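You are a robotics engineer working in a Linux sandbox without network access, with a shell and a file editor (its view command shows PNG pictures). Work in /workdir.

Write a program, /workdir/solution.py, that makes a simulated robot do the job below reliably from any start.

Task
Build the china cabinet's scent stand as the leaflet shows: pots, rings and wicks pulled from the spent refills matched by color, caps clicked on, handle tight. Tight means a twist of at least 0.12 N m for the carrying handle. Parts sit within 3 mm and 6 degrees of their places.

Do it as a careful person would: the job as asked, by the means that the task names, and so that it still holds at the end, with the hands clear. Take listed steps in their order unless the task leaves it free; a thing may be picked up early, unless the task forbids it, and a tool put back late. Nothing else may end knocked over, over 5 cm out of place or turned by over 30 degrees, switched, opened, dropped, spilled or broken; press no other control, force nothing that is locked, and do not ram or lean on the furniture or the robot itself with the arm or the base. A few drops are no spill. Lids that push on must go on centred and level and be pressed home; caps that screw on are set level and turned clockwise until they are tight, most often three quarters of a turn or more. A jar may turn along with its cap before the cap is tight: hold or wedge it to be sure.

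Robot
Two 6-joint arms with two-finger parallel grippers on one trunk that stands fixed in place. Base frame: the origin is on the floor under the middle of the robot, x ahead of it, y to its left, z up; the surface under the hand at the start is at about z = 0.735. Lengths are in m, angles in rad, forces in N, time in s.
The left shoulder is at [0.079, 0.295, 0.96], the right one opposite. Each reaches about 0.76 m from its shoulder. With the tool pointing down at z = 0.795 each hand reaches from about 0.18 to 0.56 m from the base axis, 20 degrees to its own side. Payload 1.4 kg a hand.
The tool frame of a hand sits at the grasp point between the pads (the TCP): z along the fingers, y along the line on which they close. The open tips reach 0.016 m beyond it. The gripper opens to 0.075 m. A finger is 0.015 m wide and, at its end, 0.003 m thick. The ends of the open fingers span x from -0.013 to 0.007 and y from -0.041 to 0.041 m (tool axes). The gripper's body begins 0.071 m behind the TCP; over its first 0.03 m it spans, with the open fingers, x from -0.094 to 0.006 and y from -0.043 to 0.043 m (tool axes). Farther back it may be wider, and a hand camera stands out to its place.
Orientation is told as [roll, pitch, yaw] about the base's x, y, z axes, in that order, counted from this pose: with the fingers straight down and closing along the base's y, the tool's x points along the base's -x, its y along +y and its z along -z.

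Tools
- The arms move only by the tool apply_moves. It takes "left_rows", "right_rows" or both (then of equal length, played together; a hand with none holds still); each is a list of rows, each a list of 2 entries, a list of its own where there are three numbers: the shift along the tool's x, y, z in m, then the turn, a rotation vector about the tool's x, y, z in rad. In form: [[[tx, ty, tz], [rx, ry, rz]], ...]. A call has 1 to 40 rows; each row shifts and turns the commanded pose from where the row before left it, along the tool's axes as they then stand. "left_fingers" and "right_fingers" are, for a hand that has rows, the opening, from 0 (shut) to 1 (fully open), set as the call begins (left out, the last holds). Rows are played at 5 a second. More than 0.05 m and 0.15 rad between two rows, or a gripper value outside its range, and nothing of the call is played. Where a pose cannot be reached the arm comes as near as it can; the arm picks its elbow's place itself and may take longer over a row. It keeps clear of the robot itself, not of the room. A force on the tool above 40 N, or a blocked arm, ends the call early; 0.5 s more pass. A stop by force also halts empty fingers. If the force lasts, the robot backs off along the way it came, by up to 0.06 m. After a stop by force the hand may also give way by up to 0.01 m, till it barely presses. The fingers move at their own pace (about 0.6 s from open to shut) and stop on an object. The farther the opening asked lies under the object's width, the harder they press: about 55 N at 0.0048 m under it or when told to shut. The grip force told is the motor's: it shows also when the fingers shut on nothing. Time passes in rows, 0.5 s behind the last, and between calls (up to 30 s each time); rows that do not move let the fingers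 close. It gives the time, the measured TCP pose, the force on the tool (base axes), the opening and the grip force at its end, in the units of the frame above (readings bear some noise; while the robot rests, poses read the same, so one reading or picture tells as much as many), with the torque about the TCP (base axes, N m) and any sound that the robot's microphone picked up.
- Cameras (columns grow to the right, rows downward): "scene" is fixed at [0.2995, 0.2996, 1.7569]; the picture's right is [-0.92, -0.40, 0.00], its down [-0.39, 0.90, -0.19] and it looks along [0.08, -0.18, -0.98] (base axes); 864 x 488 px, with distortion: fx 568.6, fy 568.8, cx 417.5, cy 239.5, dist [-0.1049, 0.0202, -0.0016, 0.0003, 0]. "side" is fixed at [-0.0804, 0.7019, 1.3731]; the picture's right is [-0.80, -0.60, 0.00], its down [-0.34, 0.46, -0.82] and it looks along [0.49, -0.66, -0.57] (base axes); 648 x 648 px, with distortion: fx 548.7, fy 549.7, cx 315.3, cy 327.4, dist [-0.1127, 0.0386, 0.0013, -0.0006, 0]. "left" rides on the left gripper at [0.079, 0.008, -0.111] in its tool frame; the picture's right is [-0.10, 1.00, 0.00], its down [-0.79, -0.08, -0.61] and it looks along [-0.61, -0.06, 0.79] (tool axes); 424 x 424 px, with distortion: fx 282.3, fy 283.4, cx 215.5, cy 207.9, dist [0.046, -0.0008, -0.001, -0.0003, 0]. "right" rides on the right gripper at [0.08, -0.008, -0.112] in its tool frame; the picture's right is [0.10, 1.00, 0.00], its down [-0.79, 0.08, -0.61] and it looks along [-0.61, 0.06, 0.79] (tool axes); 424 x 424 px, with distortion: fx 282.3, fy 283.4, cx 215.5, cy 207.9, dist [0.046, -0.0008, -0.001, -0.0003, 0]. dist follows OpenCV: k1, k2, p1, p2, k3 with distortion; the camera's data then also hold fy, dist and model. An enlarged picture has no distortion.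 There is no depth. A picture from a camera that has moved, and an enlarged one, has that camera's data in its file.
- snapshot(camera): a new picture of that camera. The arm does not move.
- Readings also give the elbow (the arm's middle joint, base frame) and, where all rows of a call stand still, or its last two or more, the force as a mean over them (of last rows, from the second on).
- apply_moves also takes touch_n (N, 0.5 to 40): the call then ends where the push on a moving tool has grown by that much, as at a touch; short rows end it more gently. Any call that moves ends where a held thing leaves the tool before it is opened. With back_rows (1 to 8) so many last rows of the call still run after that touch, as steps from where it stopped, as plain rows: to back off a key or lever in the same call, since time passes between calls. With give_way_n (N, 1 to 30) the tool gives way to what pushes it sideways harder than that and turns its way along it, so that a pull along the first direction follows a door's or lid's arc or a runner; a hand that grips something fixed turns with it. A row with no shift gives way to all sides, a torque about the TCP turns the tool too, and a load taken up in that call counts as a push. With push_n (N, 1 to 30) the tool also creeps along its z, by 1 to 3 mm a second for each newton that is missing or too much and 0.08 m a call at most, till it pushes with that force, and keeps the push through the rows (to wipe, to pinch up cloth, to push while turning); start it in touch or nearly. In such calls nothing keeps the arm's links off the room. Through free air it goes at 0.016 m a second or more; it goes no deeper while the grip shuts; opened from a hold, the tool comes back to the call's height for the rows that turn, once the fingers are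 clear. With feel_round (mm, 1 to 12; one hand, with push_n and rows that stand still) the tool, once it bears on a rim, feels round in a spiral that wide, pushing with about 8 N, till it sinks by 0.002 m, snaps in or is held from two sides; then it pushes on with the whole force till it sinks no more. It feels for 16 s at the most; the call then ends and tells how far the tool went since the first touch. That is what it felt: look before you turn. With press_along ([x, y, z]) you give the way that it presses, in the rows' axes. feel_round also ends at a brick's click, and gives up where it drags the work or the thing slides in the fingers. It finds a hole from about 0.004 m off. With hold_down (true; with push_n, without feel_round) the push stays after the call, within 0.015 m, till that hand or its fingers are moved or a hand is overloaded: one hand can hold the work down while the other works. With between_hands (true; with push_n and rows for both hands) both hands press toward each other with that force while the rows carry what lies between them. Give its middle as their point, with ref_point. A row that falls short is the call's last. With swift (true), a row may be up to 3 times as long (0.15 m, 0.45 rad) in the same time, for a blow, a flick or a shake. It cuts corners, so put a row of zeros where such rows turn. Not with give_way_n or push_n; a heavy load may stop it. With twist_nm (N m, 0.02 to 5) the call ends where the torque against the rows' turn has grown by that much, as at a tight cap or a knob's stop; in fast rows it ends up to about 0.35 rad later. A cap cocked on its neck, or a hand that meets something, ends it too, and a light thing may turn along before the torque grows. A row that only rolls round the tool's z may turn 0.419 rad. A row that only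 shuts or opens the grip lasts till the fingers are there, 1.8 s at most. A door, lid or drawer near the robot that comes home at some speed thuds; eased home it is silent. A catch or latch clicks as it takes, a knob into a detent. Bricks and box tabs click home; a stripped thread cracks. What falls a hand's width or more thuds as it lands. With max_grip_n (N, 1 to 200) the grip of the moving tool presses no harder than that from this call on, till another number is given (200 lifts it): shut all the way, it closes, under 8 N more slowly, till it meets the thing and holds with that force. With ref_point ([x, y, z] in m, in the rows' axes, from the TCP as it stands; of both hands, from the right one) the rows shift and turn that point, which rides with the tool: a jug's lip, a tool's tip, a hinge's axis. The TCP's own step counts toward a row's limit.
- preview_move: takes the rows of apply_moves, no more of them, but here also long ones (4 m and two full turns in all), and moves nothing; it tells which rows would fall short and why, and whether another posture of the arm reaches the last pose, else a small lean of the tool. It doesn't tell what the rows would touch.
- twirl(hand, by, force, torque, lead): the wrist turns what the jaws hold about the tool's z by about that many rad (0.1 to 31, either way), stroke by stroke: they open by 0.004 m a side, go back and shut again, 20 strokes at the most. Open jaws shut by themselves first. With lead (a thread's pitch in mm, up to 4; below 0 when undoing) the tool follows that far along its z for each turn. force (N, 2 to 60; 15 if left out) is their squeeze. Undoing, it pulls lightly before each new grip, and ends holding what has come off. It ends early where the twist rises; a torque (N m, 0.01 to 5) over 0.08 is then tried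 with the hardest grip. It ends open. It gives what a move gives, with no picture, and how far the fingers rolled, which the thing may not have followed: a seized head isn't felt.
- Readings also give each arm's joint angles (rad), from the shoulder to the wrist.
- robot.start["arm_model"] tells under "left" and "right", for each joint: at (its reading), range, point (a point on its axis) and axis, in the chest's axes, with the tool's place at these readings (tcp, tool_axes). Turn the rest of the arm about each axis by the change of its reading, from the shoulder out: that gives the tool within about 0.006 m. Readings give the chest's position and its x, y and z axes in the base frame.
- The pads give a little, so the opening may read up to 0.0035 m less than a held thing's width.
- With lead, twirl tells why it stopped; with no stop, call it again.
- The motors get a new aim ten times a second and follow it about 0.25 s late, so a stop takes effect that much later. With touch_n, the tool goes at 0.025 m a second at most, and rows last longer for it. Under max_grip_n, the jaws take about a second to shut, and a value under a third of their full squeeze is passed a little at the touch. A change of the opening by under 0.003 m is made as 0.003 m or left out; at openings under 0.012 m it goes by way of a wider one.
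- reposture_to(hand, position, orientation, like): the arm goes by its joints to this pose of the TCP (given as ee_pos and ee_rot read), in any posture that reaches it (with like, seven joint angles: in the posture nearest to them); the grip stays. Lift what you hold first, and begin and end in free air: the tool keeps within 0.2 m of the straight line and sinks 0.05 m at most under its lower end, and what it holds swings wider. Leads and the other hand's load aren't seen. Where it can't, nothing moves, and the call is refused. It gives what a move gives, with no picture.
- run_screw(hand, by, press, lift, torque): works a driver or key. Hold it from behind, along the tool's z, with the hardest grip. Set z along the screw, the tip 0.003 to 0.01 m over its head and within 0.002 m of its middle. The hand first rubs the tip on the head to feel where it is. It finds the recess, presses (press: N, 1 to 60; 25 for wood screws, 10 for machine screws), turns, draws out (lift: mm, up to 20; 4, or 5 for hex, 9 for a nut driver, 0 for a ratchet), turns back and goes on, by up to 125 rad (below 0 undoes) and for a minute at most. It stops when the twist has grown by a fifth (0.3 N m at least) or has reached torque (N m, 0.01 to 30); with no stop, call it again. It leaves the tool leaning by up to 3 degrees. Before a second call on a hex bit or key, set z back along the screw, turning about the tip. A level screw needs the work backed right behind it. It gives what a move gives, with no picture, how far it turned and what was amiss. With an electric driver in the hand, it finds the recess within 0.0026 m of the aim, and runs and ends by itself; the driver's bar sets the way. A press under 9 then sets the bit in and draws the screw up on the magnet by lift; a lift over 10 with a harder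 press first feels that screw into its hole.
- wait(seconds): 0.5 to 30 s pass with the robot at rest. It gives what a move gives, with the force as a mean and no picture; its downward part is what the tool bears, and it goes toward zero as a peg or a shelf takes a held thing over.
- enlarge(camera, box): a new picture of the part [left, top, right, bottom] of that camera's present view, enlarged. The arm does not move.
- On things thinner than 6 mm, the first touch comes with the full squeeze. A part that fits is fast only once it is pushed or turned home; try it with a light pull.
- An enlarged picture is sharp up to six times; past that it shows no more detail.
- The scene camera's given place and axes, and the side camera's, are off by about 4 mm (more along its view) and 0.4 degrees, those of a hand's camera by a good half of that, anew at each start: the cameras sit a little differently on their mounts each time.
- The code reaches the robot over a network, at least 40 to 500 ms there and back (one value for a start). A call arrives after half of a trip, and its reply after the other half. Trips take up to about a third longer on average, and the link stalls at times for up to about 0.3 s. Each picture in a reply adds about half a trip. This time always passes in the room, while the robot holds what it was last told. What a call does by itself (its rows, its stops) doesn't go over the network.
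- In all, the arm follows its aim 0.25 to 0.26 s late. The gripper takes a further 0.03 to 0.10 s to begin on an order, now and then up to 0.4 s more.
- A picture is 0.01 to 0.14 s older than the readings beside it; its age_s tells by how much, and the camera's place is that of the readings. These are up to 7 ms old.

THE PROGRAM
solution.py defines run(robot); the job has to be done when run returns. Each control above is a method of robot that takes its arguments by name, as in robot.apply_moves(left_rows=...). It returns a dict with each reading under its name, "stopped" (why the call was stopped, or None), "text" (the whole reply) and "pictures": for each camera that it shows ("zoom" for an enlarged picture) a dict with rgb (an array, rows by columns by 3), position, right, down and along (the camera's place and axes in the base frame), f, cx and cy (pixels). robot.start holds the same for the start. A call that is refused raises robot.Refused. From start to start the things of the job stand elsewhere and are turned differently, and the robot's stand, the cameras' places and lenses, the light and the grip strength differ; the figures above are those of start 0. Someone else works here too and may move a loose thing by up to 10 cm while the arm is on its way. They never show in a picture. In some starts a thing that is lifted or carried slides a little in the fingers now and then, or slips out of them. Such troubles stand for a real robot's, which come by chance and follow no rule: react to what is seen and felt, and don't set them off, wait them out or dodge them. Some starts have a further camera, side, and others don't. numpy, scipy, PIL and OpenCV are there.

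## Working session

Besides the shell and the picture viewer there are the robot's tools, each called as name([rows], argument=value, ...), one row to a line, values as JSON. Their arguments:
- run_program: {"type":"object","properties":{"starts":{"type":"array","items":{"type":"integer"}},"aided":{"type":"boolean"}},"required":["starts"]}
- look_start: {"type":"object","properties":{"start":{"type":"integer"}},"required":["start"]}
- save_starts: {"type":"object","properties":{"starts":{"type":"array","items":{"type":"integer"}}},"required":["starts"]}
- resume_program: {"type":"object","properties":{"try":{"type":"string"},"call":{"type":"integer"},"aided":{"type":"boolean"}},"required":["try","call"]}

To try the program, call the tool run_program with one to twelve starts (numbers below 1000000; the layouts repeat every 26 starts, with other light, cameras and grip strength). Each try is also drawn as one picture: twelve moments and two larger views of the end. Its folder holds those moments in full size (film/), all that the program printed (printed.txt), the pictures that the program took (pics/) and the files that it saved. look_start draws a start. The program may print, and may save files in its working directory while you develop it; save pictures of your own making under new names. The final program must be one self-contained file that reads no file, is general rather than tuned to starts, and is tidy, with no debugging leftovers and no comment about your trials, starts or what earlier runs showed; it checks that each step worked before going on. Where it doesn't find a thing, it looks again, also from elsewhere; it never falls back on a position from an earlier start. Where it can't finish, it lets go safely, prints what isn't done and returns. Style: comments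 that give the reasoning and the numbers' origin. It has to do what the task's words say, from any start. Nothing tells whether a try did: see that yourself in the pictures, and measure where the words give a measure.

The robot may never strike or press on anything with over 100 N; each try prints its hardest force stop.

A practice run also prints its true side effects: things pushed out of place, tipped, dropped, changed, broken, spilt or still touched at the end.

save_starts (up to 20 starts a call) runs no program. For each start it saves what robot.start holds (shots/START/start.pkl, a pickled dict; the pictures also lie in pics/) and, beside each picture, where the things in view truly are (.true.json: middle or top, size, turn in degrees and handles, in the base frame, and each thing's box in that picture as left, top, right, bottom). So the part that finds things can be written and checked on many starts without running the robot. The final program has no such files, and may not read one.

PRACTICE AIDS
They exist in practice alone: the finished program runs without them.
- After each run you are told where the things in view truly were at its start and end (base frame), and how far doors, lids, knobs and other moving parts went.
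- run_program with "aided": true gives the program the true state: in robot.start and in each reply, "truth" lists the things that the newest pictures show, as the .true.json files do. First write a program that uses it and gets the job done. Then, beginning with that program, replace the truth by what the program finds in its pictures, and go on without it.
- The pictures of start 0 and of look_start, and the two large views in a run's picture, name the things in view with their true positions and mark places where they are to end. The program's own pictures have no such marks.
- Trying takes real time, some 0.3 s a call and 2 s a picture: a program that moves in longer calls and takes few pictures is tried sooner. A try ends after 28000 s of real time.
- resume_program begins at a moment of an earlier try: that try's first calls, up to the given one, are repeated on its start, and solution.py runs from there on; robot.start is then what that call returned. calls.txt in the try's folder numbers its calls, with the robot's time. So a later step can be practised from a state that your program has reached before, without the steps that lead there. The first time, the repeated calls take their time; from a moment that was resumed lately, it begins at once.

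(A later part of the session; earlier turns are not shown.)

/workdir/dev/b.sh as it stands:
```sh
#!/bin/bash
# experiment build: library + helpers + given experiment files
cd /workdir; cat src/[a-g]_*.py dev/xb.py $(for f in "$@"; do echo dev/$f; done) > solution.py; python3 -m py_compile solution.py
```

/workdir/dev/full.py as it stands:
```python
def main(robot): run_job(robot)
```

```bash
cd /workdir && export OMP_NUM_THREADS=1 OPENBLAS_NUM_THREADS=1 && (timeout 560 python3 dev/mock.py all $(seq 0 12) > /tmp/m1.txt 2>&1 & timeout 560 python3 dev/mock.py all $(seq 13 25) > /tmp/m2.txt 2>&1; wait); cat /tmp/m1.txt /tmp/m2.txt | cut -c1-520
```

```text
0 sim 938 calls 461 cpu 19 l:pot20 l:pot20 l:pot20 l:pot20 l:ref20 r:ref75 l:emp35 v l:ref20 r:ref75 l:emp35 v l:ref20 r:ref75 l:emp35 v r:ref20 l:ref75 r:emp35 v l:cap38 v l:cap10 P6/40N r:cap10 _ l:cap50 v l:cap10 P6/37N l:cap10 _ l:cap10 _ l:cap10 _ l:cap10 _ l:cap50 v l:cap10 P7/51N l:cap24 _ l:cap38 v l:cap10 P7/45N l:han20 s186
1 sim 942 calls 450 cpu 25 l:pot20 l:pot20 l:pot20 l:pot20 l:ref20 r:ref75 l:emp35 v l:ref20 r:ref75 l:emp35 v l:ref20 r:ref75 l:emp35 v r:ref20 l:ref75 r:emp35 v l:cap10 _ l:cap38 v l:cap10 P6/39N l:cap10 _ l:cap10 _ l:cap38 v l:cap20 P14/36N r:cap24 _ r:cap38 v l:cap10 P7/48N r:cap38 _ r:cap50 v l:cap10 P6/42N l:han27 s180
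2 sim 903 calls 439 cpu 21 r:pot20 r:pot20 r:pot20 l:pot20 l:ref20 r:ref75 l:emp35 v r:ref20 l:ref75 r:emp35 v l:ref20 r:ref75 l:emp35 v r:ref20 l:ref75 r:emp35 v l:cap10 _ l:cap10 _ l:cap38 v l:cap20 P14/34N l:cap32 _ l:cap38 v r:cap20 P14/38N r:cap50 v r:cap10 P6/39N r:cap32 _ r:cap50 v r:cap10 P7/45N r:han27 s180
3 sim 896 calls 439 cpu 24 l:pot20 l:pot20 r:pot20 l:pot20 l:ref20 r:ref75 l:emp35 v r:ref20 l:ref75 r:emp35 v l:ref20 r:ref75 l:emp35 v r:ref20 l:ref75 r:emp35 v l:cap10 _ l:cap38 v l:cap10 P6/38N r:cap24 _ r:cap38 v r:cap20 P14/35N l:cap24 _ l:cap38 v l:cap10 P7/46N r:cap24 _ l:cap50 v l:cap10 P6/40N l:han27 s180
4 sim 834 calls 407 cpu 17 l:pot20 r:pot20 r:pot20 l:pot20 l:ref20 r:ref75 l:emp35 v r:ref20 l:ref75 r:emp35 v l:ref20 r:ref75 l:emp35 v r:ref20 l:ref75 r:emp35 v l:cap10 P6/35N r:cap10 _ r:cap38 v r:cap10 P6/36N r:cap50 v r:cap10 P6/37N l:cap38 _ l:cap38 v l:cap10 P6/36N r:han33 s156
5 sim 851 calls 416 cpu 19 l:pot20 l:pot20 r:pot20 l:pot20 l:ref20 r:ref75 l:emp35 v r:ref20 l:ref75 r:emp35 v l:ref20 r:ref75 l:emp35 v r:ref20 l:ref75 r:emp35 v l:cap38 v l:cap10 P6/37N r:cap24 _ l:cap50 v l:cap20 P14/34N l:cap50 v l:cap10 P7/44N r:cap47 _ r:cap38 v r:cap10 P6/38N l:han33 s168
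6 sim 852 calls 413 cpu 21 l:pot20 l:pot20 l:pot20 l:pot20 l:ref20 r:ref75 l:emp35 v l:ref20 r:ref75 l:emp35 v l:ref20 r:ref75 l:emp35 v r:ref20 l:ref75 r:emp35 v l:cap10 P6/39N r:cap24 _ l:cap10 _ r:cap50 v l:cap10 P6/36N l:cap50 v l:cap10 P7/48N r:cap43 _ r:cap38 v l:cap10 P7/42N l:han27 s180
7 sim 898 calls 438 cpu 18 l:pot20 l:pot20 l:pot20 l:pot20 l:ref20 r:ref75 l:emp35 v l:ref20 r:ref75 l:emp35 v l:ref20 r:ref75 l:emp35 v r:ref20 l:ref75 r:emp35 v l:cap10 _ l:cap38 v l:cap10 P6/40N r:cap50 _ l:cap50 v l:cap10 P6/37N l:cap32 _ l:cap50 v l:cap10 P7/50N l:cap47 _ l:cap38 v l:cap10 P7/45N l:han27 s180
8 sim 930 calls 450 cpu 24 l:pot20 l:pot20 r:pot20 l:pot20 l:ref20 r:ref75 l:emp35 v r:ref20 l:ref75 r:emp35 v l:ref20 r:ref75 l:emp35 v r:ref20 l:ref75 r:emp35 v r:cap38 _ r:cap38 v l:cap27 P20/39N r:cap24 _ r:cap50 v r:cap20 P14/34N l:cap24 _ r:cap10 _ l:cap50 v l:cap10 P7/45N l:cap24 _ r:cap50 v r:cap10 P6/39N l:han27 s174
9 sim 668 calls 349 cpu 17 l:pot20 l:pot27 r:pot20 l:pot20 l:ref20 r:ref75 l:emp35 v r:ref27 l:ref75 r:emp42 v l:ref20 r:ref75 l:emp35 v r:ref20 l:ref75 r:emp35 v l:cap50 v l:cap20 P14/34N r:cap50 v l:cap27 P19/32N l:cap47 _ l:cap10 _ l:cap10 _ l:cap38 v l:cap10 P6/40N TROUBLE the cap is out of reach
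10 sim 904 calls 437 cpu 22 l:pot20 l:pot20 l:pot20 l:pot20 l:ref20 r:ref75 l:emp35 v l:ref20 r:ref75 l:emp35 v l:ref20 r:ref75 l:emp35 v r:ref27 l:ref75 r:emp42 v r:cap24 _ l:cap50 v l:cap10 P6/39N l:cap32 _ r:cap50 v l:cap10 P6/36N l:cap32 _ l:cap50 v l:cap10 P7/49N l:cap47 _ l:cap38 v l:cap10 P7/44N l:han27 s180
11 sim 851 calls 413 cpu 20 l:pot20 l:pot20 l:pot20 l:pot20 l:ref20 r:ref75 l:emp35 v l:ref20 r:ref75 l:emp35 v l:ref20 r:ref75 l:emp35 v r:ref20 l:ref75 r:emp35 v l:cap50 v l:cap10 P6/40N l:cap50 v l:cap10 P6/36N r:cap32 _ r:cap38 v l:cap10 P7/49N l:cap47 _ l:cap38 v l:cap10 P7/43N l:han27 s186
12 sim 841 calls 415 cpu 18 l:pot20 r:pot20 r:pot20 l:pot20 l:ref20 r:ref75 l:emp35 v r:ref20 l:ref75 r:emp35 v l:ref20 r:ref75 l:emp35 v r:ref20 l:ref75 r:emp35 v l:cap10 _ l:cap44 v l:cap10 P6/39N r:cap50 v r:cap10 P6/39N l:cap50 v l:cap10 P7/47N r:cap32 _ r:cap50 v r:cap10 P7/47N l:han27 s180
13 sim 871 calls 424 cpu 13 l:pot27 l:pot33 r:pot27 l:pot20 l:ref27 r:ref75 l:emp42 v r:ref39 l:ref75 r:emp54 v l:ref20 r:ref75 l:emp35 v r:ref27 l:ref75 r:emp42 v l:cap33 P24/32N l:cap24 _ l:cap38 v l:cap33 P23/30N r:cap24 _ l:cap50 v l:cap10 P6/36N r:cap32 _ r:cap38 v r:cap20 P14/33N l:han52 s132
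14 sim 905 calls 437 cpu 21 l:pot20 l:pot20 l:pot20 l:pot20 l:ref20 r:ref75 l:emp35 v l:ref20 r:ref75 l:emp35 v l:ref20 r:ref75 l:emp35 v r:ref20 l:ref75 r:emp35 v l:cap10 _ l:cap10 _ l:cap50 v l:cap10 P6/40N l:cap24 _ r:cap50 v l:cap10 P6/36N r:cap50 v l:cap10 P7/49N r:cap32 _ l:cap50 v l:cap10 P7/43N l:han27 s180
15 sim 882 calls 431 cpu 19 l:pot20 l:pot20 r:pot20 l:pot20 l:ref20 r:ref75 l:emp35 v r:ref27 l:ref75 r:emp42 v l:ref20 r:ref75 l:emp35 v r:ref20 l:ref75 r:emp35 v r:cap50 v l:cap20 P14/35N l:cap43 _ l:cap38 v l:cap27 P19/32N l:cap43 _ l:cap38 v l:cap10 P6/41N r:cap38 _ r:cap38 v r:cap20 P14/36N l:han39 s150
16 sim 898 calls 445 cpu 22 l:pot20 l:pot10 l:pot20 l:pot20 l:ref20 r:ref75 l:emp35 v l:ref20 r:ref75 l:emp35 v l:ref20 r:ref75 l:emp35 v r:ref20 l:ref75 r:emp35 v l:cap10 _ l:cap50 v l:cap10 P6/41N l:cap24 _ l:cap10 _ l:cap50 v l:cap10 P6/38N l:cap32 _ l:cap38 v l:cap10 P7/52N r:cap47 _ l:cap50 v l:cap10 P7/47N l:han20 s192
17 sim 874 calls 425 cpu 19 l:pot20 l:pot20 l:pot20 l:pot20 l:ref20 r:ref75 l:emp35 v l:ref20 r:ref75 l:emp35 v l:ref20 r:ref75 l:emp35 v r:ref20 l:ref75 r:emp35 v l:cap50 v l:cap10 P6/39N r:cap50 v l:cap10 P6/36N r:cap10 _ l:cap50 v l:cap10 P7/48N l:cap10 _ l:cap10 _ l:cap50 v l:cap10 P7/43N l:han27 s180
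18 sim 894 calls 432 cpu 20 r:pot20 l:pot20 r:pot20 l:pot20 l:ref20 r:ref75 l:emp35 v r:ref20 l:ref75 r:emp35 v l:ref20 r:ref75 l:emp35 v r:ref20 l:ref75 r:emp35 v l:cap10 _ l:cap38 v l:cap20 P14/36N r:cap50 v r:cap10 P6/36N l:cap47 _ l:cap50 v l:cap10 P6/42N l:cap47 _ l:cap44 v l:cap10 P6/36N r:han33 s156
19 sim 934 calls 453 cpu 20 l:pot20 l:pot27 l:pot20 l:pot20 l:ref20 r:ref75 l:emp35 v l:ref27 r:ref75 l:emp42 v l:ref20 r:ref75 l:emp35 v r:ref20 l:ref75 r:emp35 v l:cap10 _ l:cap10 _ l:cap50 v l:cap20 P14/36N r:cap47 _ l:cap50 v l:cap20 P14/33N r:cap32 _ r:cap38 v l:cap10 P7/43N l:cap47 _ l:cap44 v l:cap10 P6/38N l:han33 s156
20 sim 897 calls 443 cpu 19 l:pot20 l:pot20 r:pot20 l:pot20 l:ref20 r:ref75 l:emp35 v r:ref27 l:ref75 r:emp42 v l:ref20 r:ref75 l:emp35 v r:ref20 l:ref75 r:emp35 v l:cap24 _ l:cap38 v l:cap20 P14/35N l:cap24 _ l:cap10 _ l:cap38 v l:cap27 P19/32N r:cap32 _ l:cap50 v l:cap10 P6/41N r:cap50 v r:cap10 P6/36N l:han39 s150
21 sim 878 calls 425 cpu 17 l:pot20 l:pot10 l:pot20 l:pot20 l:ref20 r:ref75 l:emp35 v l:ref20 r:ref75 l:emp35 v l:ref20 r:ref75 l:emp35 v r:ref20 l:ref75 r:emp35 v l:cap10 _ l:cap10 _ l:cap50 v l:cap10 P6/39N l:cap50 v l:cap10 P6/36N l:cap50 v l:cap10 P7/49N l:cap32 _ r:cap50 v l:cap10 P7/43N l:han27 s180
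22 sim 750 calls 365 cpu 11 l:pot20 l:pot20 l:pot20 l:pot20 l:ref20 r:ref75 l:emp35 v l:ref20 r:ref75 l:emp35 v l:ref20 r:ref75 l:emp35 v r:ref20 l:ref75 r:emp35 v l:cap10 P6/39N l:cap10 P6/35N r:cap50 v l:cap10 P7/48N r:cap50 v l:cap10 P6/42N l:han27 s180
23 sim 926 calls 450 cpu 24 l:pot20 l:pot20 l:pot20 l:pot20 l:ref20 r:ref75 l:emp35 v l:ref20 r:ref75 l:emp35 v l:ref20 r:ref75 l:emp35 v r:ref20 l:ref75 r:emp35 v l:cap32 _ l:cap10 _ l:cap50 v l:cap10 P6/39N l:cap24 _ l:cap10 _ l:cap50 v l:cap10 P6/36N l:cap38 v l:cap10 P7/48N r:cap38 _ r:cap50 v l:cap10 P7/43N l:han27 s186
24 sim 864 calls 415 cpu 19 l:pot20 l:pot10 l:pot20 l:pot20 l:ref20 r:ref75 l:emp35 v l:ref20 r:ref75 l:emp35 v l:ref20 r:ref75 l:emp35 v r:ref27 l:ref75 r:emp42 v l:cap38 v l:cap10 P6/37N r:cap50 v l:cap20 P14/35N r:cap50 _ l:cap50 v l:cap10 P7/45N l:cap47 _ r:cap50 v l:cap10 P6/41N l:han33 s168
25 sim 939 calls 459 cpu 23 l:pot20 r:pot27 r:pot20 l:pot20 l:ref20 r:ref75 l:emp35 v r:ref33 l:ref75 r:emp48 v l:ref20 r:ref75 l:emp35 v r:ref20 l:ref75 r:emp35 v l:cap10 _ l:cap10 _ l:cap38 v l:cap20 P14/34N r:cap24 _ r:cap38 v r:cap27 P19/31N l:cap32 _ l:cap38 v l:cap10 P6/40N r:cap38 _ l:cap50 v l:cap10 P6/35N l:han39 s138
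```

```bash
cd /workdir && dev/b.sh full.py
```

```text
(no output)
```

run_program(starts=[52,54,65,74], aided=true)

```text
start 52: the program ran to its end; ended at 391 s after 251 calls; force stops 0; side effects: pot pine is still touched; picture: runs/026_start52/film.png
truly, at the start (base frame, m): yellow scent pot middle [0.294, -0.001, 0.773], turned -42.0 degrees; yellow wick middle [0.365, 0.382, 0.788], turned -99.0 degrees; purple scent pot middle [0.35, 0.292, 0.773], turned -90.0 degrees; purple wick middle [0.365, -0.088, 0.788], turned -93.0 degrees; red scent pot middle [0.404, 0.016, 0.773], turned -54.0 degrees; red wick middle [0.44, 0.477, 0.788], turned -87.0 degrees; green scent pot middle [0.417, 0.305, 0.773], turned 102.0 degrees; green wick middle [0.44, -0.183, 0.788], turned -81.0 degrees; pierced cap middle [0.497, 0.281, 0.759], turned 100.0 degrees; pierced cap middle [0.505, -0.007, 0.759], turned -8.0 degrees; pierced cap middle [0.541, 0.37, 0.759], turned -106.0 degrees; pierced cap middle [0.476, -0.076, 0.759], turned 26.0 degrees; carrying handle middle [0.565, 0.147, 0.808], turned 0.0 degrees; lilac refill bottle middle [0.365, -0.088, 0.773], turned -93.0 degrees; marble scent stand middle [0.43, 0.147, 0.758], turned -90.0 degrees; lemon refill bottle middle [0.365, 0.382, 0.773], turned -99.0 degrees
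truly, at the end (base frame, m): yellow scent pot middle [0.473, 0.19, 0.789], turned -6.0 degrees; yellow wick middle [0.365, 0.382, 0.788], turned -99.0 degrees; purple scent pot middle [0.473, 0.105, 0.789], turned -126.0 degrees; purple wick middle [0.365, -0.088, 0.788], turned -93.0 degrees; red scent pot middle [0.387, 0.191, 0.789], turned -42.0 degrees; red wick middle [0.44, 0.477, 0.788], turned -87.0 degrees; green scent pot middle [0.29, 0.542, 1.0], turned -115.0 degrees; green wick middle [0.44, -0.183, 0.788], turned -81.0 degrees; pierced cap middle [0.492, 0.28, 0.759], turned -171.0 degrees; pierced cap middle [0.505, -0.002, 0.759], turned 81.0 degrees; pierced cap middle [0.54, 0.37, 0.759], turned 171.0 degrees; pierced cap middle [0.475, -0.075, 0.759], turned 110.0 degrees; carrying handle middle [0.565, 0.147, 0.808], turned 0.0 degrees; cherry refill bottle middle [0.44, 0.477, 0.773], turned -87.0 degrees; lemon refill bottle middle [0.365, 0.382, 0.773], turned -99.0 degrees; pink napkin middle [0.623, 0.644, 0.764], its own corners [[0.515, 0.709, 0.747], [0.592, 0.637, 0.736], [0.704, 0.592, 0.736], [0.634, 0.687, 0.756]], 15% lying open
44] clasp left green pot lean 20 w 0.041
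Setback: the left arm stopped: stopped in row 7 (left hand): the held thing left the tool; the commanded pose is now the measured one.
[ 155 t  203 r  294 c  46] check stand share 0.65/648 [-0.1  0.1] 0.2
[ 155 t  203 r  301 c  53] survey loose 10 built 3 missing []
[ 155 t  203 r  301 c  53] plan green pot left cost 0.7 at [0.3079 0.2582 0.7646] rest None
[ 158 t  220 r  314 c  54]   close left green pot  score 0.87 share 0.87/158 moved [-0.5 -3.5  1.9] [-0.4  0.2 -0.2] est-true [-4.6 -6.3  1.5] tilt 89.5/90 yaw -120/150.0
[ 162 t  225 r  320 c  54] clasp left green pot lean 38 w 0.0418
[ 165 t  234 r  334 c  55]   stand left FAILED
Setback: the stand is not where it was.
[ 174 t  240 r  351 c  57] check stand share 0.66/648 [-0.1  0.1] 0.2
[ 174 t  240 r  358 c  63] survey loose 9 built 3 missing []
[ 176 t  255 r  379 c  64]   stand left FAILED
Setback: the stand is not where it was.
[ 185 t  262 r  396 c  65] check stand share 0.66/648 [-0.1  0.1] 0.2
[ 185 t  262 r  401 c  71] survey loose 9 built 3 missing []
[ 187 t  275 r  420 c  71]   stand left FAILED
Setback: the stand is not where it was.
[ 196 t  282 r  437 c  73] check stand share 0.65/648 [-0.1  0.1] 0.2
[ 196 t  282 r  444 c  80] survey loose 9 built 3 missing []
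[ 198 t  297 r  465 c  80]   stand left FAILED
Setback: the stand is not where it was.
[ 207 t  303 r  481 c  82] check stand share 0.66/649 [-0.1  0.1] 0.2
[ 207 t  303 r  488 c  89] survey loose 9 built 3 missing []
[ 209 t  318 r  507 c  89]   stand left FAILED
Setback: the stand is not where it was.
[ 218 t  325 r  523 c  91] check stand share 0.65/648 [-0.1  0.1] 0.2
[ 218 t  325 r  530 c  98] survey loose 9 built 3 missing []
[ 220 t  340 r  549 c  98]   stand left FAILED
Setback: the stand is not where it was.
[ 229 t  346 r  565 c 100] check stand share 0.65/648 [-0.1  0.1] 0.2
[ 229 t  346 r  571 c 107] survey loose 9 built 3 missing []
[ 231 t  361 r  590 c 107]   stand left FAILED
Setback: the stand is not where it was.
[ 240 t  368 r  606 c 109] check stand share 0.66/648 [-0.1  0.1] 0.2
[ 240 t  368 r  613 c 116] survey loose 9 built 3 missing []
[ 242 t  383 r  633 c 117]   stand left FAILED
Setback: the stand is not where it was.
[ 251 t  390 r  651 c 119] check stand share 0.65/648 [-0.1  0.1] 0.2
[ 251 t  390 r  658 c 126] survey loose 9 built 3 missing []
Not done: green pot, yellow wick, purple wick, red wick, green wick, yellow cap, purple cap, red cap, green cap, handle

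start 54: the program ran to its end; ended at 1226 s after 616 calls; force stops 0; side effects: none; picture: runs/026_start54/film.png
truly, at the start (base frame, m): yellow scent pot middle [0.372, -0.186, 0.773], turned -166.0 degrees; yellow wick middle [0.365, 0.182, 0.788], turned -99.0 degrees; purple scent pot middle [0.358, 0.083, 0.773], turned 73.0 degrees; purple wick middle [0.365, -0.288, 0.788], turned -93.0 degrees; red scent pot middle [0.435, -0.198, 0.773], turned -90.0 degrees; green scent pot middle [0.438, 0.073, 0.773], turned -18.0 degrees; green wick middle [0.44, -0.383, 0.788], turned -81.0 degrees; pierced cap middle [0.47, 0.136, 0.759], turned -96.0 degrees; pierced cap middle [0.635, -0.127, 0.751], turned 95.0 degrees; pierced cap middle [0.576, 0.176, 0.759], turned -105.0 degrees; pierced cap middle [0.596, -0.265, 0.759], turned 174.0 degrees; carrying handle middle [0.565, -0.053, 0.808], turned 0.0 degrees; lilac refill bottle middle [0.365, -0.288, 0.773], turned -93.0 degrees; pine refill bottle middle [0.44, -0.383, 0.773], turned -81.0 degrees; cherry refill bottle middle [0.44, 0.277, 0.773], turned -87.0 degrees; lemon refill bottle middle [0.365, 0.182, 0.773], turned -99.0 degrees
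truly, at the end (base frame, m): yellow scent pot middle [0.474, -0.01, 0.789], turned -154.0 degrees; yellow wick middle [0.473, -0.009, 0.807], turned -108.0 degrees; purple scent pot middle [0.473, -0.096, 0.789], turned 49.0 degrees; purple wick middle [0.472, -0.096, 0.807], turned -74.0 degrees; red scent pot middle [0.387, -0.009, 0.789], turned -55.0 degrees; red wick middle [0.387, -0.01, 0.807], turned -132.0 degrees; green scent pot middle [0.387, -0.095, 0.789], turned -32.0 degrees; green wick middle [0.388, -0.096, 0.807], turned -33.0 degrees; pierced cap middle [0.474, -0.01, 0.832], turned 77.0 degrees; pierced cap middle [0.635, -0.127, 0.751], turned 95.0 degrees; pierced cap middle [0.426, 0.106, 0.764], turned 88.0 degrees; pierced cap middle [0.597, -0.26, 0.759], turned 81.0 degrees; carrying handle middle [0.565, -0.053, 0.808], turned 0.0 degrees; lemon refill bottle middle [0.362, 0.183, 0.773], turned -97.0 degrees; marble scent stand middle [0.43, -0.053, 0.758], turned -90.0 degrees; grey baize board middle [0.45, -0.053, 0.745], turned -90.0 degrees
9 0.769 ]
[ 593 t 1172 r 1706 c 198]   close left cap  score 0.81 share 0.51/68 moved [ 3.9 -4.6  1.7] [-12.5  -3.5 178. ] est-true [-1.  -5.8  2.2] tilt 88.0/90 yaw -62/32.0
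[ 593 t 1172 r 1706 c 198] replan cap True 3.1129479540403002
[ 593 t 1172 r 1708 c 200] plan cap left cost 1.3 at [0.454  0.1172 0.7612] rest [0.4747 0.1842 0.7644]
[ 595 t 1178 r 1714 c 201]   close left cap  score 0.70 share 0.59/59 moved [-5.9  6.5 -0.5] [  20.9   13.7 -177.5] est-true [-6.9  0.8  1.7] tilt 86.9/90 yaw 120/32.0
[ 595 t 1178 r 1714 c 201] replan cap True 3.1162300647773504
[ 595 t 1178 r 1714 c 201] plan cap left cost 1.8 at [0.4481 0.1238 0.7607] rest [0.4163 0.0989 0.769 ]
[ 597 t 1183 r 1719 c 202]   close left cap  score 0.70 share 0.51/71 moved [ 2.4 -2.7  0.8] [ 17.8   5.2 177.4] est-true [-4.5 -1.9  2.5] tilt 89.5/90 yaw -61/32.0
[ 597 t 1183 r 1719 c 202] replan cap True 3.118863369681306
[ 597 t 1183 r 1721 c 204] plan cap left cost 1.3 at [0.4505 0.1211 0.7615] rest [0.4747 0.1842 0.7644]
[ 599 t 1189 r 1726 c 205]   close left cap  score 0.69 share 0.53/59 moved [-2.4  2.5 -0.2] [  29.    19.  -175.9] est-true [-7.   0.6  2.3] tilt 87.9/90 yaw 120/32.0
[ 599 t 1189 r 1726 c 205] replan cap True 3.1196880298865866
[ 599 t 1189 r 1727 c 206] plan cap left cost 1.8 at [0.448  0.1236 0.7613] rest [0.4163 0.0989 0.769 ]
[ 601 t 1194 r 1732 c 207]   close left cap  score 0.77 share 0.31/74 moved [ 4.1 -1.4  0.8] [ -4.6  -1.2 179.1] est-true [-2.8 -0.8  3.1] tilt 87.2/90 yaw -61/32.0
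[ 601 t 1194 r 1732 c 207] replan cap True 3.1254834002626812
[ 601 t 1194 r 1734 c 208] plan cap left cost 1.3 at [0.4522 0.1222 0.7621] rest [0.4747 0.1842 0.7644]
[ 603 t 1200 r 1739 c 209]   close left cap  score 0.70 share 0.33/40 moved [-2.8 -0.3 -0. ] [-63.8 -77.6 119.3] est-true [-5.6 -1.2  3. ] tilt 53.0/90 yaw 120/32.0
[ 603 t 1200 r 1739 c 209] replan cap True 3.129649917331826
[ 603 t 1200 r 1740 c 210] plan cap left cost 1.8 at [0.4494 0.1218 0.762 ] rest [0.4163 0.0989 0.769 ]
[ 605 t 1204 r 1744 c 211]   close left cap  score 0.63 share 0.60/50 moved [ 1.2  1.3 -0. ] [-7.  -3.7 -1.3] est-true [-4.4  0.1  3. ] tilt 60.9/90 yaw 118/32.0
[ 609 t 1210 r 1749 c 211] clasp left cap lean 13 w 0.0308
[ 612 t 1219 r 1765 c 211]   close left cap held score 0.72 share 0.52/23 moved [-1.6 -1.8 -0.8] [-0.9  0.5 -0.7] est-true [-5.8 -1.3  2.3] tilt 7.0/37 yaw -111/92.0
[ 616 t 1226 r 1779 c 211] down left cap [0.4139 0.0916 0.743 ]
Not done: purple cap, red cap, green cap, handle

start 65: the program ran to its end; ended at 411 s after 312 calls; force stops 0; side effects: spent lilac is still touched; wick lilac is still touched; picture: runs/026_start65/film.png
truly, at the start (base frame, m): yellow scent pot middle [0.424, -0.086, 0.773], turned -57.0 degrees; yellow wick middle [0.465, 0.282, 0.788], turned -99.0 degrees; purple scent pot middle [0.494, 0.173, 0.773], turned 171.0 degrees; purple wick middle [0.465, -0.188, 0.788], turned -93.0 degrees; red scent pot middle [0.533, -0.108, 0.773], turned -36.0 degrees; red wick middle [0.54, 0.377, 0.788], turned -87.0 degrees; green scent pot middle [0.561, 0.198, 0.773], turned -177.0 degrees; green wick middle [0.54, -0.283, 0.788], turned -81.0 degrees; pierced cap middle [0.645, 0.177, 0.764], turned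 0.0 degrees; pierced cap middle [0.608, -0.085, 0.759], turned -8.0 degrees; pierced cap middle [0.598, 0.268, 0.759], turned -177.0 degrees; pierced cap middle [0.62, -0.226, 0.759], turned 164.0 degrees; carrying handle middle [0.665, 0.047, 0.808], turned 0.0 degrees; lemon refill bottle middle [0.465, 0.282, 0.773], turned -99.0 degrees; cherry refill bottle middle [0.54, 0.377, 0.773], turned -87.0 degrees; pine refill bottle middle [0.54, -0.283, 0.773], turned -81.0 degrees
truly, at the end (base frame, m): yellow scent pot middle [0.573, 0.09, 0.789], turned -33.0 degrees; yellow wick middle [0.572, 0.09, 0.807], turned -126.0 degrees; purple scent pot middle [0.573, 0.004, 0.789], turned 147.0 degrees; purple wick middle [0.297, -0.493, 0.973], turned -109.0 degrees; red scent pot middle [0.487, 0.089, 0.789], turned -12.0 degrees; red wick middle [0.54, 0.377, 0.788], turned -87.0 degrees; green scent pot middle [0.487, 0.004, 0.789], turned 159.0 degrees; green wick middle [0.54, -0.283, 0.788], turned -81.0 degrees; pierced cap middle [0.645, 0.177, 0.764], turned 0.0 degrees; pierced cap middle [0.608, -0.08, 0.759], turned 81.0 degrees; pierced cap middle [0.597, 0.273, 0.759], turned 94.0 degrees; pierced cap middle [0.62, -0.225, 0.759], turned 81.0 degrees; carrying handle middle [0.665, 0.047, 0.808], turned 0.0 degrees; lilac refill bottle middle [0.347, 0.526, 1.094], turned 71.0 degrees; cherry refill bottle middle [0.54, 0.377, 0.773], turned -87.0 degrees; pine refill bottle middle [0.54, -0.283, 0.773], turned -81.0 degrees
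urvey loose 9 built 5 missing []
[ 228 t  303 r  468 c  57] plan purple refill right cost 0.1 at [ 0.4608 -0.1893  0.7855] rest None
[ 231 t  315 r  477 c  58]   close right purple refill  score 0.92 share 0.75/118 moved [-5.4 -0.5  1.6] [ 0.2 -1.2 -0. ] est-true [-9.7 -1.8  1.6] tilt 1.2/0 yaw -170/-93.0
[ 235 t  319 r  480 c  58] clasp right purple refill lean 39 w 0.0057
[ 237 t  321 r  484 c  58]   close right purple refill held score 0.94 share 0.76/100 moved [-1.  -0.3 -0. ] [ 0.5 -0.7  0. ] est-true [-9.4 -3.3  2.1] tilt 1.0/1 yaw -155/-95.0
[ 239 t  325 r  491 c  59]   close right purple refill held score 0.95 share 0.67/96 moved [ 0.2  2.8 -0.8] [2.8 1.1 0.4] est-true [-5.9 -1.1  1.2] tilt 17.1/12 yaw -85/-18.0
[ 242 t  332 r  501 c  59]   close left purple refill  score 0.94 share 0.78/64 moved [-0.5 -1.5  1.3] [ 0.4 -1.5 -0.5] est-true [-6.5 -2.6  2.5] tilt 17.4/12 yaw -90/-19.0
[ 245 t  336 r  508 c  59] clasp left purple refill lean 73 w 0.0389
[ 246 t  340 r  517 c  59] pull ['heard: pop'] w 0.0057
Setback: the purple wick does not go in.
[ 256 t  352 r  550 c  61] check stand share 0.71/918 [ 0.2 -0.3] 0.2
[ 256 t  352 r  555 c  66] survey loose 8 built 5 missing []
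Setback: the purple wick does not go in.
[ 264 t  361 r  577 c  68] check stand share 0.70/917 [ 0.2 -0.3] 0.2
[ 264 t  361 r  582 c  73] survey loose 8 built 5 missing []
Setback: the purple wick does not go in.
[ 272 t  369 r  604 c  75] check stand share 0.71/914 [ 0.2 -0.3] 0.2
[ 272 t  369 r  609 c  80] survey loose 8 built 5 missing []
Setback: the purple wick does not go in.
[ 280 t  377 r  631 c  82] check stand share 0.71/915 [ 0.2 -0.3] 0.2
[ 280 t  377 r  636 c  87] survey loose 8 built 5 missing []
Setback: the purple wick does not go in.
[ 288 t  386 r  658 c  89] check stand share 0.70/917 [ 0.2 -0.3] 0.2
[ 288 t  386 r  663 c  93] survey loose 8 built 5 missing []
Setback: the purple wick does not go in.
[ 296 t  394 r  684 c  95] check stand share 0.71/917 [ 0.2 -0.3] 0.2
[ 296 t  394 r  689 c 100] survey loose 8 built 5 missing []
Setback: the purple wick does not go in.
[ 304 t  402 r  712 c 102] check stand share 0.70/913 [ 0.2 -0.3] 0.2
[ 304 t  402 r  717 c 107] survey loose 8 built 5 missing []
Setback: the purple wick does not go in.
[ 312 t  411 r  738 c 109] check stand share 0.70/917 [ 0.2 -0.3] 0.2
[ 312 t  411 r  743 c 114] survey loose 8 built 5 missing []
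Not done: purple wick, red wick, green wick, yellow cap, purple cap, red cap, green cap, handle

start 74: the program ran to its end; ended at 1213 s after 757 calls; force stops 0; side effects: dome lilac is still touched; picture: runs/026_start74/film.png
truly, at the start (base frame, m): yellow scent pot middle [0.303, -0.055, 0.773], turned 137.0 degrees; yellow wick middle [0.365, 0.332, 0.788], turned -99.0 degrees; purple scent pot middle [0.335, 0.265, 0.773], turned -146.0 degrees; purple wick middle [0.365, -0.138, 0.788], turned -93.0 degrees; red scent pot middle [0.42, -0.019, 0.773], turned -92.0 degrees; red wick middle [0.44, 0.427, 0.788], turned -87.0 degrees; green scent pot middle [0.492, 0.276, 0.773], turned 179.0 degrees; green wick middle [0.44, -0.233, 0.788], turned -81.0 degrees; pierced cap middle [0.545, 0.227, 0.764], turned 0.0 degrees; pierced cap middle [0.555, -0.053, 0.759], turned -127.0 degrees; pierced cap middle [0.545, 0.302, 0.764], turned 0.0 degrees; pierced cap middle [0.627, -0.112, 0.756], turned -48.0 degrees; carrying handle middle [0.565, 0.097, 0.808], turned 0.0 degrees; marble scent stand middle [0.43, 0.097, 0.758], turned -90.0 degrees; grey baize board middle [0.45, 0.097, 0.745], turned -90.0 degrees; lilac refill bottle middle [0.365, -0.138, 0.773], turned -93.0 degrees
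truly, at the end (base frame, m): yellow scent pot middle [0.473, 0.139, 0.789], turned 162.0 degrees; yellow wick middle [0.473, 0.14, 0.807], turned -119.0 degrees; purple scent pot middle [0.473, 0.054, 0.789], turned -170.0 degrees; purple wick middle [0.473, 0.054, 0.807], turned -75.0 degrees; red scent pot middle [0.386, 0.141, 0.789], turned -80.0 degrees; red wick middle [0.386, 0.14, 0.807], turned -135.0 degrees; green scent pot middle [0.387, 0.054, 0.789], turned 143.0 degrees; green wick middle [0.386, 0.054, 0.807], turned -50.0 degrees; pierced cap middle [0.473, 0.054, 0.832], turned -24.0 degrees; pierced cap middle [0.08, 0.484, 0.997], turned 12.0 degrees; pierced cap middle [0.473, 0.139, 0.832], turned -12.0 degrees; pierced cap middle [0.626, -0.11, 0.755], turned -39.0 degrees; carrying handle middle [0.565, 0.097, 0.808], turned 0.0 degrees; lemon refill bottle middle [0.367, 0.332, 0.773], turned -98.0 degrees; pine refill bottle middle [0.445, -0.231, 0.773], turned -91.0 degrees; lilac refill bottle middle [0.368, -0.142, 0.773], turned -92.0 degrees
78 c 159]   close left cap held score 0.56 share 0.52/21 moved [ 0.2 -0.3 -0.2] [ 0.8  1.1 -0.1] est-true [ -4.7  -5.6 -18. ] tilt 1.3/12 yaw -34/-86.0
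[ 700 t 1136 r 1882 c 159]   stand left moved [ 0.2  0.2 -0.7]
[ 706 t 1143 r 1891 c 159] above left cap lean 20 miss [-0.1  0.1 13.9]
[ 710 t 1146 r 1896 c 159] lowered cap height 0.4 miss [ 0.1 -0.9]
[ 711 t 1148 r 1899 c 159] press 8.0 lag [ -8.   0. -13.] F [-1.   0.5  3.4] False
[ 712 t 1149 r 1903 c 159] press 12.0 lag [-13.   1. -21.] F [-0.8  2.5  7.8] False
[ 713 t 1150 r 1906 c 159] press 16.0 lag [-20.  -1. -30.] F [ 0.1  1.1 11.4] False
[ 714 t 1152 r 1909 c 159] press 20.0 lag [-25.  -2. -39.] F [ 1.2 -1.3 15.1] False
[ 715 t 1153 r 1913 c 159] press 24.0 lag [-32.  -2. -47.] F [ 0.9 -1.9 19.2] False
[ 716 t 1154 r 1916 c 159] press 28.0 lag [-40.  -3. -55.] F [-0.3 -0.6 21.3] False
[ 717 t 1155 r 1920 c 159] press 32.0 lag [-47.  -5. -62.] F [ 0.7 -0.4 25. ] False
[ 718 t 1156 r 1924 c 159] press 36.0 lag [-52.  -6. -69.] F [ 1.1 -1.4 27.1] False
Setback: the cap does not click.
[ 727 t 1168 r 1947 c 161] check stand share 0.62/695 [-0.3  0.2] 0.0
[ 727 t 1168 r 1949 c 164] survey loose 6 built 10 missing []
[ 729 t 1179 r 1963 c 164]   stand left moved [ 0.7  0.8 -0.7]
[ 730 t 1179 r 1965 c 164]   close left cap held score 0.59 share 0.76/21 moved [-0.2 -0.3  0.2] [ 0.4 -0.3  0.1] est-true [ -3.9  -5.9 -19.2] tilt 0.6/13 yaw -139/-86.0
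[ 732 t 1182 r 1969 c 165]   stand left moved [-0.5 -0.8 -0.1]
[ 736 t 1186 r 1974 c 165] above left cap lean 19 miss [-0.1  0.2 12.9]
[ 740 t 1190 r 1979 c 165] lowered cap height -0.2 miss [ 0.4 -0. ]
[ 741 t 1192 r 1982 c 165] press 8.0 lag [ -8.   2. -14.] F [-0.3 -0.5  5.3] False
[ 742 t 1193 r 1985 c 165] press 12.0 lag [-13.   1. -22.] F [-0.4 -0.7  8. ] False
[ 743 t 1194 r 1989 c 165] press 16.0 lag [-19.  -1. -31.] F [-3.6  2.  11.9] False
[ 744 t 1195 r 1992 c 165] press 20.0 lag [-25.  -2. -40.] F [-2.7  0.8 13.7] False
[ 745 t 1196 r 1995 c 165] press 24.0 lag [-31.  -2. -48.] F [ 0.5 -0.9 19.6] False
[ 746 t 1197 r 1998 c 165] press 28.0 lag [-37.  -2. -56.] F [ 0.2  0.  21.6] False
[ 747 t 1199 r 2001 c 165] press 32.0 lag [-44.  -5. -64.] F [-0.1  0.  25.6] False
[ 748 t 1200 r 2005 c 165] press 36.0 lag [-49.  -7. -70.] F [-0.9  0.4 28.3] False
Setback: the cap does not click.
[ 757 t 1211 r 2029 c 167] check stand share 0.63/688 [-0.3  0.2] -0.0
[ 757 t 1211 r 2032 c 169] survey loose 6 built 10 missing []
Not done: red cap, green cap, handle
```

```bash
cd /workdir && head -62 runs/026_start52/printed.txt | cut -c1-190
```

```text
[   9 t    7 r   45 c  18] survey loose 13 built 0 missing []
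[  21 t   43 r   73 c  19] cal left 6 err deg [ 0.1 -0.3  0.3 -1.  -0.4  0.9] shift [-2.6 -4.7  4.5]
[  34 t   69 r   95 c  19] cal right 6 err deg [-0.4 -0.5  0.   0.6 -0.9 -3.1] shift [ 0.3 -3.6  0.4]
[  34 t   69 r   96 c  20] plan yellow pot left cost 0.0 at [ 0.2894 -0.0053  0.7732] rest None
[  38 t   80 r  105 c  20]   close left yellow pot  score 0.84 share 0.79/213 moved [ 0.9 -1.1  3.1] [-0.7 -0.   0. ] est-true [-3.7 -5.4  3.3] tilt 0.7/0 yaw 93/-42.0
[  41 t   84 r  110 c  20] clasp left yellow pot lean 20 w 0.0418
[  44 t   88 r  118 c  20]   stand left moved [ 0.3 -0.8  0.7]
[  45 t   88 r  119 c  21]   close left yellow pot held score 0.86 share 0.79/195 moved [-0.9  0.1  0.9] [-0.3  0.5  0. ] est-true [-3.2 -3.4  1.5] tilt 0.7/1 yaw 9/-6.0
[  47 t   90 r  122 c  21]   stand left moved [ 0.2 -0.5 -0.7]
[  52 t   94 r  128 c  21] above left yellow pot lean 20 miss [-0.3  0.1 11.4]
[  56 t   97 r  132 c  21] lowered yellow pot height 0.8 miss [ 0.1 -0.3]
[  59 t  100 r  136 c  21]   stand left moved [0.1 1.5 0.1]
[  60 t  100 r  136 c  21]   close left yellow pot  score 0.81 share 0.65/211 moved [-0.7  0.6  1.2] [-0.1 -0.3  0. ] est-true [-4.5 -3.2  1.4] tilt 0.3/0 yaw 164/-6.0
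[  60 t  100 r  136 c  21] left yellow pot off seat [-0.5  0.6  1.2]
[  68 t  104 r  147 c  23] check stand share 0.83/410 [-0.1 -0. ] 0.0
[  68 t  104 r  152 c  28] survey loose 12 built 1 missing []
[  68 t  104 r  152 c  28] plan purple pot left cost 0.0 at [0.3447 0.2893 0.7732] rest None
[  71 t  115 r  160 c  28]   close left purple pot  score 0.79 share 0.77/207 moved [ 1.8 -0.1  0.9] [ 0.4 -0.2 -0. ] est-true [-3.5 -2.9  1. ] tilt 0.4/0 yaw -119/-90.0
[  74 t  119 r  165 c  28] clasp left purple pot lean 10 w 0.042
[  77 t  124 r  173 c  28]   stand left moved [-0.5 -0.4 -0.5]
[  78 t  124 r  174 c  29]   close left purple pot held score 0.81 share 0.79/187 moved [ 0.7 -0.6  0.3] [ 0.2 -0.3  0. ] est-true [-3.7 -4.5  0.5] tilt 0.3/0 yaw -102/-126.0
[  80 t  126 r  177 c  29]   stand left moved [ 0.2 -0.2  0.5]
[  86 t  130 r  183 c  29] above left purple pot lean 10 miss [ 0.9  0.1 12.5]
[  90 t  133 r  189 c  29] lowered purple pot height 1.5 miss [-0.3 -1.3]
[  93 t  136 r  193 c  29]   stand left moved [-0.4  0.2 -0.5]
[  94 t  136 r  194 c  29]   close left purple pot  score 0.78 share 0.72/207 moved [0.3 0.2 0.6] [-0.  -0.1  0. ] est-true [-3.8 -4.6  0.8] tilt 0.1/0 yaw 151/-126.0
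[  94 t  136 r  194 c  29] left purple pot off seat [0.4 0.1 0.6]
[ 102 t  141 r  203 c  31] check stand share 0.74/536 [-0.1  0.2] 0.1
[ 102 t  141 r  208 c  36] survey loose 11 built 2 missing []
[ 102 t  141 r  208 c  36] plan red pot left cost 0.0 at [0.3993 0.013  0.7732] rest None
[ 105 t  153 r  217 c  36]   close left red pot  score 0.79 share 0.73/212 moved [ 0.1 -2.4  1.8] [-0.5 -0.2  0. ] est-true [-4.6 -5.4  1.9] tilt 0.5/0 yaw 116/-54.0
[ 108 t  157 r  222 c  36] clasp left red pot lean 20 w 0.041
[ 111 t  161 r  229 c  36]   stand left moved [-0.7 -0.1 -0.4]
[ 112 t  161 r  230 c  37]   close left red pot held score 0.86 share 0.71/189 moved [ 0.6 -0.3  0.9] [-0.1  0.1  0. ] est-true [-3.6 -3.6  0.1] tilt 0.7/1 yaw -4/-42.0
[ 114 t  163 r  233 c  37]   stand left moved [-0.2 -0.2 -0. ]
[ 118 t  166 r  238 c  37] above left red pot lean 19 miss [-0.  -0.1 12. ]
[ 122 t  170 r  243 c  37] lowered red pot height 0.7 miss [ 0.4 -0.3]
[ 125 t  172 r  247 c  37]   stand left moved [-0.2 -0.  -0.2]
[ 126 t  172 r  247 c  37]   close left red pot  score 0.79 share 0.62/211 moved [-0.3  0.5  0.8] [-0.2 -0.3  0. ] est-true [-4.1 -3.9  1. ] tilt 0.4/0 yaw 147/-42.0
[ 126 t  172 r  247 c  37] left red pot off seat [-0.1  0.4  0.8]
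[ 134 t  176 r  256 c  39] check stand share 0.65/648 [-0.1  0.1] 0.2
[ 134 t  176 r  261 c  44] survey loose 10 built 3 missing []
[ 134 t  176 r  261 c  44] plan green pot left cost 0.0 at [0.4136 0.3017 0.7732] rest None
[ 137 t  188 r  270 c  44]   close left green pot  score 0.79 share 0.81/213 moved [-0.6  1.2  1. ] [ 0.4 -0.2  0. ] est-true [-4.  -2.2  1.1] tilt 0.4/0 yaw -113/102.0
[ 141 t  193 r  275 c  44] clasp left green pot lean 20 w 0.041
Setback: the left arm stopped: stopped in row 7 (left hand): the held thing left the tool; the commanded pose is now the measured one.
[ 155 t  203 r  294 c  46] check stand share 0.65/648 [-0.1  0.1] 0.2
[ 155 t  203 r  301 c  53] survey loose 10 built 3 missing []
[ 155 t  203 r  301 c  53] plan green pot left cost 0.7 at [0.3079 0.2582 0.7646] rest None
[ 158 t  220 r  314 c  54]   close left green pot  score 0.87 share 0.87/158 moved [-0.5 -3.5  1.9] [-0.4  0.2 -0.2] est-true [-4.6 -6.3  1.5] tilt 89.5/90 yaw -120/150.0
[ 162 t  225 r  320 c  54] clasp left green pot lean 38 w 0.0418
[ 165 t  234 r  334 c  55]   stand left FAILED
Setback: the stand is not where it was.
[ 174 t  240 r  351 c  57] check stand share 0.66/648 [-0.1  0.1] 0.2
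[ 174 t  240 r  358 c  63] survey loose 9 built 3 missing []
[ 176 t  255 r  379 c  64]   stand left FAILED
Setback: the stand is not where it was.
[ 185 t  262 r  396 c  65] check stand share 0.66/648 [-0.1  0.1] 0.2
[ 185 t  262 r  401 c  71] survey loose 9 built 3 missing []
[ 187 t  275 r  420 c  71]   stand left FAILED
Setback: the stand is not where it was.
[ 196 t  282 r  437 c  73] check stand share 0.65/648 [-0.1  0.1] 0.2
```

```bash
cd /workdir && grep -n -i "cap\|Setback" runs/026_start74/printed.txt | head -90 | cut -c1-190; grep -c . runs/026_start74/printed.txt
```

```text
82:Setback: the fingers shut to 18.0 mm on the purple refill.
154:[ 421 t  713 r 1121 c 101] plan cap left cost 0.0 at [0.5411 0.295  0.764 ] rest None
155:[ 424 t  727 r 1130 c 102]   close left cap  score 0.67 share 0.63/51 moved [-3.3 -0.3 -0.3] [ 0.6 -0.6  0. ] est-true [-7.2 -7.3 -0.3] tilt 0.9/0 yaw -138/0.0
156:[ 427 t  731 r 1134 c 102] clasp left cap lean 10 w 0.0315
158:[ 431 t  736 r 1142 c 102]   close left cap held score 0.65 share 0.71/31 moved [0.5 0.  0.3] [-0.1  0.4  0. ] est-true [-6.5 -6.4  0.1] tilt 0.5/1 yaw 39/-11.0
160:[ 438 t  744 r 1153 c 103] above left cap lean 10 miss [-0.2  0.2 13.4]
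161:[ 442 t  748 r 1161 c 103] lowered cap height 2.3 miss [ 0.2 -0.3]
167:[ 454 t  760 r 1192 c 108] plan cap left cost 0.0 at [0.5417 0.2219 0.764 ] rest None
168:[ 457 t  773 r 1200 c 109]   close left cap  score 0.66 share 0.60/52 moved [-2.9 -1.7 -0.2] [ 0.7 -0.4  0. ] est-true [-6.2 -6.9 -0.2] tilt 0.8/0 yaw -117/0.0
169:[ 462 t  780 r 1206 c 109] clasp left cap lean 10 w 0.0318
171:[ 466 t  785 r 1215 c 110]   close left cap held score 0.63 share 0.77/30 moved [ 1.3 -0.6  1.4] [ 1.4  2.4 -0. ] est-true [-5.2 -7.  -0.1] tilt 2.4/0 yaw -32/-24.0
173:[ 470 t  791 r 1221 c 110] above left cap lean 12 miss [-0.2  0.2 12.9]
174:[ 474 t  795 r 1230 c 110] lowered cap height 2.9 miss [0.  0.3]
180:[ 486 t  808 r 1265 c 116] plan cap right cost 0.8 at [ 0.548  -0.0554  0.7595] rest [ 0.4131 -0.0585  0.7641]
181:[ 489 t  822 r 1274 c 117]   close right cap  score 0.66 share 0.56/52 moved [-4.2 -0.8 -0.2] [-1.6  1.1 -3.6] est-true [-6.2 -7.2  0.3] tilt 88.1/90 yaw -124/145.0
182:[ 492 t  828 r 1279 c 117] clasp right cap lean 24 w 0.031
183:[ 498 t  839 r 1298 c 117] down right cap [ 0.4324 -0.0706  0.7588]
186:[ 504 t  844 r 1311 c 122] plan cap left cost 1.7 at [ 0.4171 -0.0574  0.7595] rest [0.475  0.2447 0.769 ]
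187:[ 507 t  858 r 1320 c 123]   close left cap  score 0.74 share 0.51/59 moved [ 6.5 -8.2  2.9] [  4.5   5.4 177.4] est-true [  3.6 -13.6   3.4] tilt 90.7/90 yaw -33/62.0
188:[ 507 t  858 r 1320 c 123] replan cap True 3.0974880131325424
189:[ 507 t  858 r 1322 c 125] plan cap left cost 1.5 at [ 0.4236 -0.0656  0.7624] rest [0.474  0.3325 0.7641]
190:[ 509 t  864 r 1327 c 126]   close left cap  score 0.70 share 0.40/52 moved [-4.6  3.6 -0.5] [ -28.8   19.1 -175.7] est-true [ -1.  -10.    2.8] tilt 68.5/90 yaw 148/62.0
191:[ 509 t  864 r 1327 c 126] replan cap True 3.1237953732759807
192:[ 509 t  864 r 1327 c 126] plan cap left cost 0.7 at [ 0.419  -0.062   0.7618] rest None
193:[ 511 t  869 r 1333 c 127]   close left cap  score 0.54 share 0.56/41 moved [ 9.2 -3.1  1.9] [ 0.4  1.1 16.3] est-true [  8.2 -13.1   4.7] tilt 67.3/90 yaw 165/62.0
194:[ 516 t  876 r 1341 c 127] clasp left cap lean 43 w 0.0312
196:[ 520 t  884 r 1359 c 128]   close left cap held score 0.55 share 0.59/27 moved [-0.8 -2.7 -0.2] [-3.3  1.1  0.1] est-true [ -3.   -2.3 -16.2] tilt 3.2/23 yaw 77/78.0
198:[ 525 t  891 r 1369 c 129] above left cap lean 21 miss [ 0.4  0.1 14. ]
199:[ 529 t  895 r 1375 c 129] lowered cap height -1.5 miss [ 0.7 -0.6]
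208:Setback: the cap does not click.
212:[ 549 t  924 r 1446 c 133]   close left cap held score 0.64 share 0.56/18 moved [1.4 4.7 0.7] [ 4.3 -1.2 -0.4] est-true [ -5.9  -5.9 -19.8] tilt 4.3/7 yaw -110/80.0
214:[ 554 t  930 r 1453 c 134] above left cap lean 25 miss [-0.3  0.1 12.8]
215:[ 558 t  934 r 1458 c 134] lowered cap height -1.8 miss [ 0.1 -0.1]
224:Setback: the cap does not click.
228:[ 578 t  963 r 1522 c 138]   close left cap held score 0.66 share 0.59/17 moved [-0.7 -1.8 -0.3] [ 1.2 -0.4  0. ] est-true [ -6.6  -7.9 -15.9] tilt 1.2/14 yaw -125/81.0
230:[ 586 t  972 r 1536 c 139] above left cap lean 26 miss [-0.3  0.4 13.5]
231:[ 590 t  976 r 1541 c 139] lowered cap height 0.9 miss [1.3 0.4]
240:Setback: the cap does not click.
244:[ 610 t 1005 r 1612 c 143]   close left cap held score 0.65 share 0.73/30 moved [-2.  -5.  -0.7] [-1.1 -0.6  0.1] est-true [ -5.3  -6.6 -17.7] tilt 1.5/9 yaw 123/80.0
246:[ 614 t 1011 r 1619 c 144] above left cap lean 25 miss [-0.2 -0.  12.8]
247:[ 618 t 1015 r 1625 c 144] lowered cap height -2.5 miss [1.1 0.1]
256:Setback: the cap does not click.
260:[ 638 t 1044 r 1699 c 149]   close left cap held score 0.62 share 0.54/26 moved [1.2 4.  0.3] [-5.4  0.  -0.4] est-true [ -8.2  -9.3 -18.2] tilt 5.6/19 yaw 93/81.0
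262:[ 646 t 1053 r 1711 c 149] above left cap lean 21 miss [ 1.1 -0.7 15. ]
263:[ 650 t 1057 r 1717 c 149] lowered cap height -0.9 miss [ 0.  -0.7]
272:Setback: the cap does not click.
276:[ 671 t 1093 r 1794 c 154]   close left cap held score 0.54 share 0.79/29 moved [ 0.2 -0.4 -0.2] [ 1.1  0.8 -0.1] est-true [ -4.4  -4.9 -17.9] tilt 0.9/13 yaw -59/-86.0
278:[ 674 t 1098 r 1799 c 154] above left cap lean 20 miss [-0.3 -0.1 12.8]
279:[ 678 t 1101 r 1805 c 154] lowered cap height -3.3 miss [0.3 0.3]
288:Setback: the cap does not click.
292:[ 698 t 1133 r 1878 c 159]   close left cap held score 0.56 share 0.52/21 moved [ 0.2 -0.3 -0.2] [ 0.8  1.1 -0.1] est-true [ -4.7  -5.6 -18. ] tilt 1.3/12 yaw -34/-86.0
294:[ 706 t 1143 r 1891 c 159] above left cap lean 20 miss [-0.1  0.1 13.9]
295:[ 710 t 1146 r 1896 c 159] lowered cap height 0.4 miss [ 0.1 -0.9]
304:Setback: the cap does not click.
308:[ 730 t 1179 r 1965 c 164]   close left cap held score 0.59 share 0.76/21 moved [-0.2 -0.3  0.2] [ 0.4 -0.3  0.1] est-true [ -3.9  -5.9 -19.2] tilt 0.6/13 yaw -139/-86.0
310:[ 736 t 1186 r 1974 c 165] above left cap lean 19 miss [-0.1  0.2 12.9]
311:[ 740 t 1190 r 1979 c 165] lowered cap height -0.2 miss [ 0.4 -0. ]
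320:Setback: the cap does not click.
323:Not done: red cap, green cap, handle
323
```

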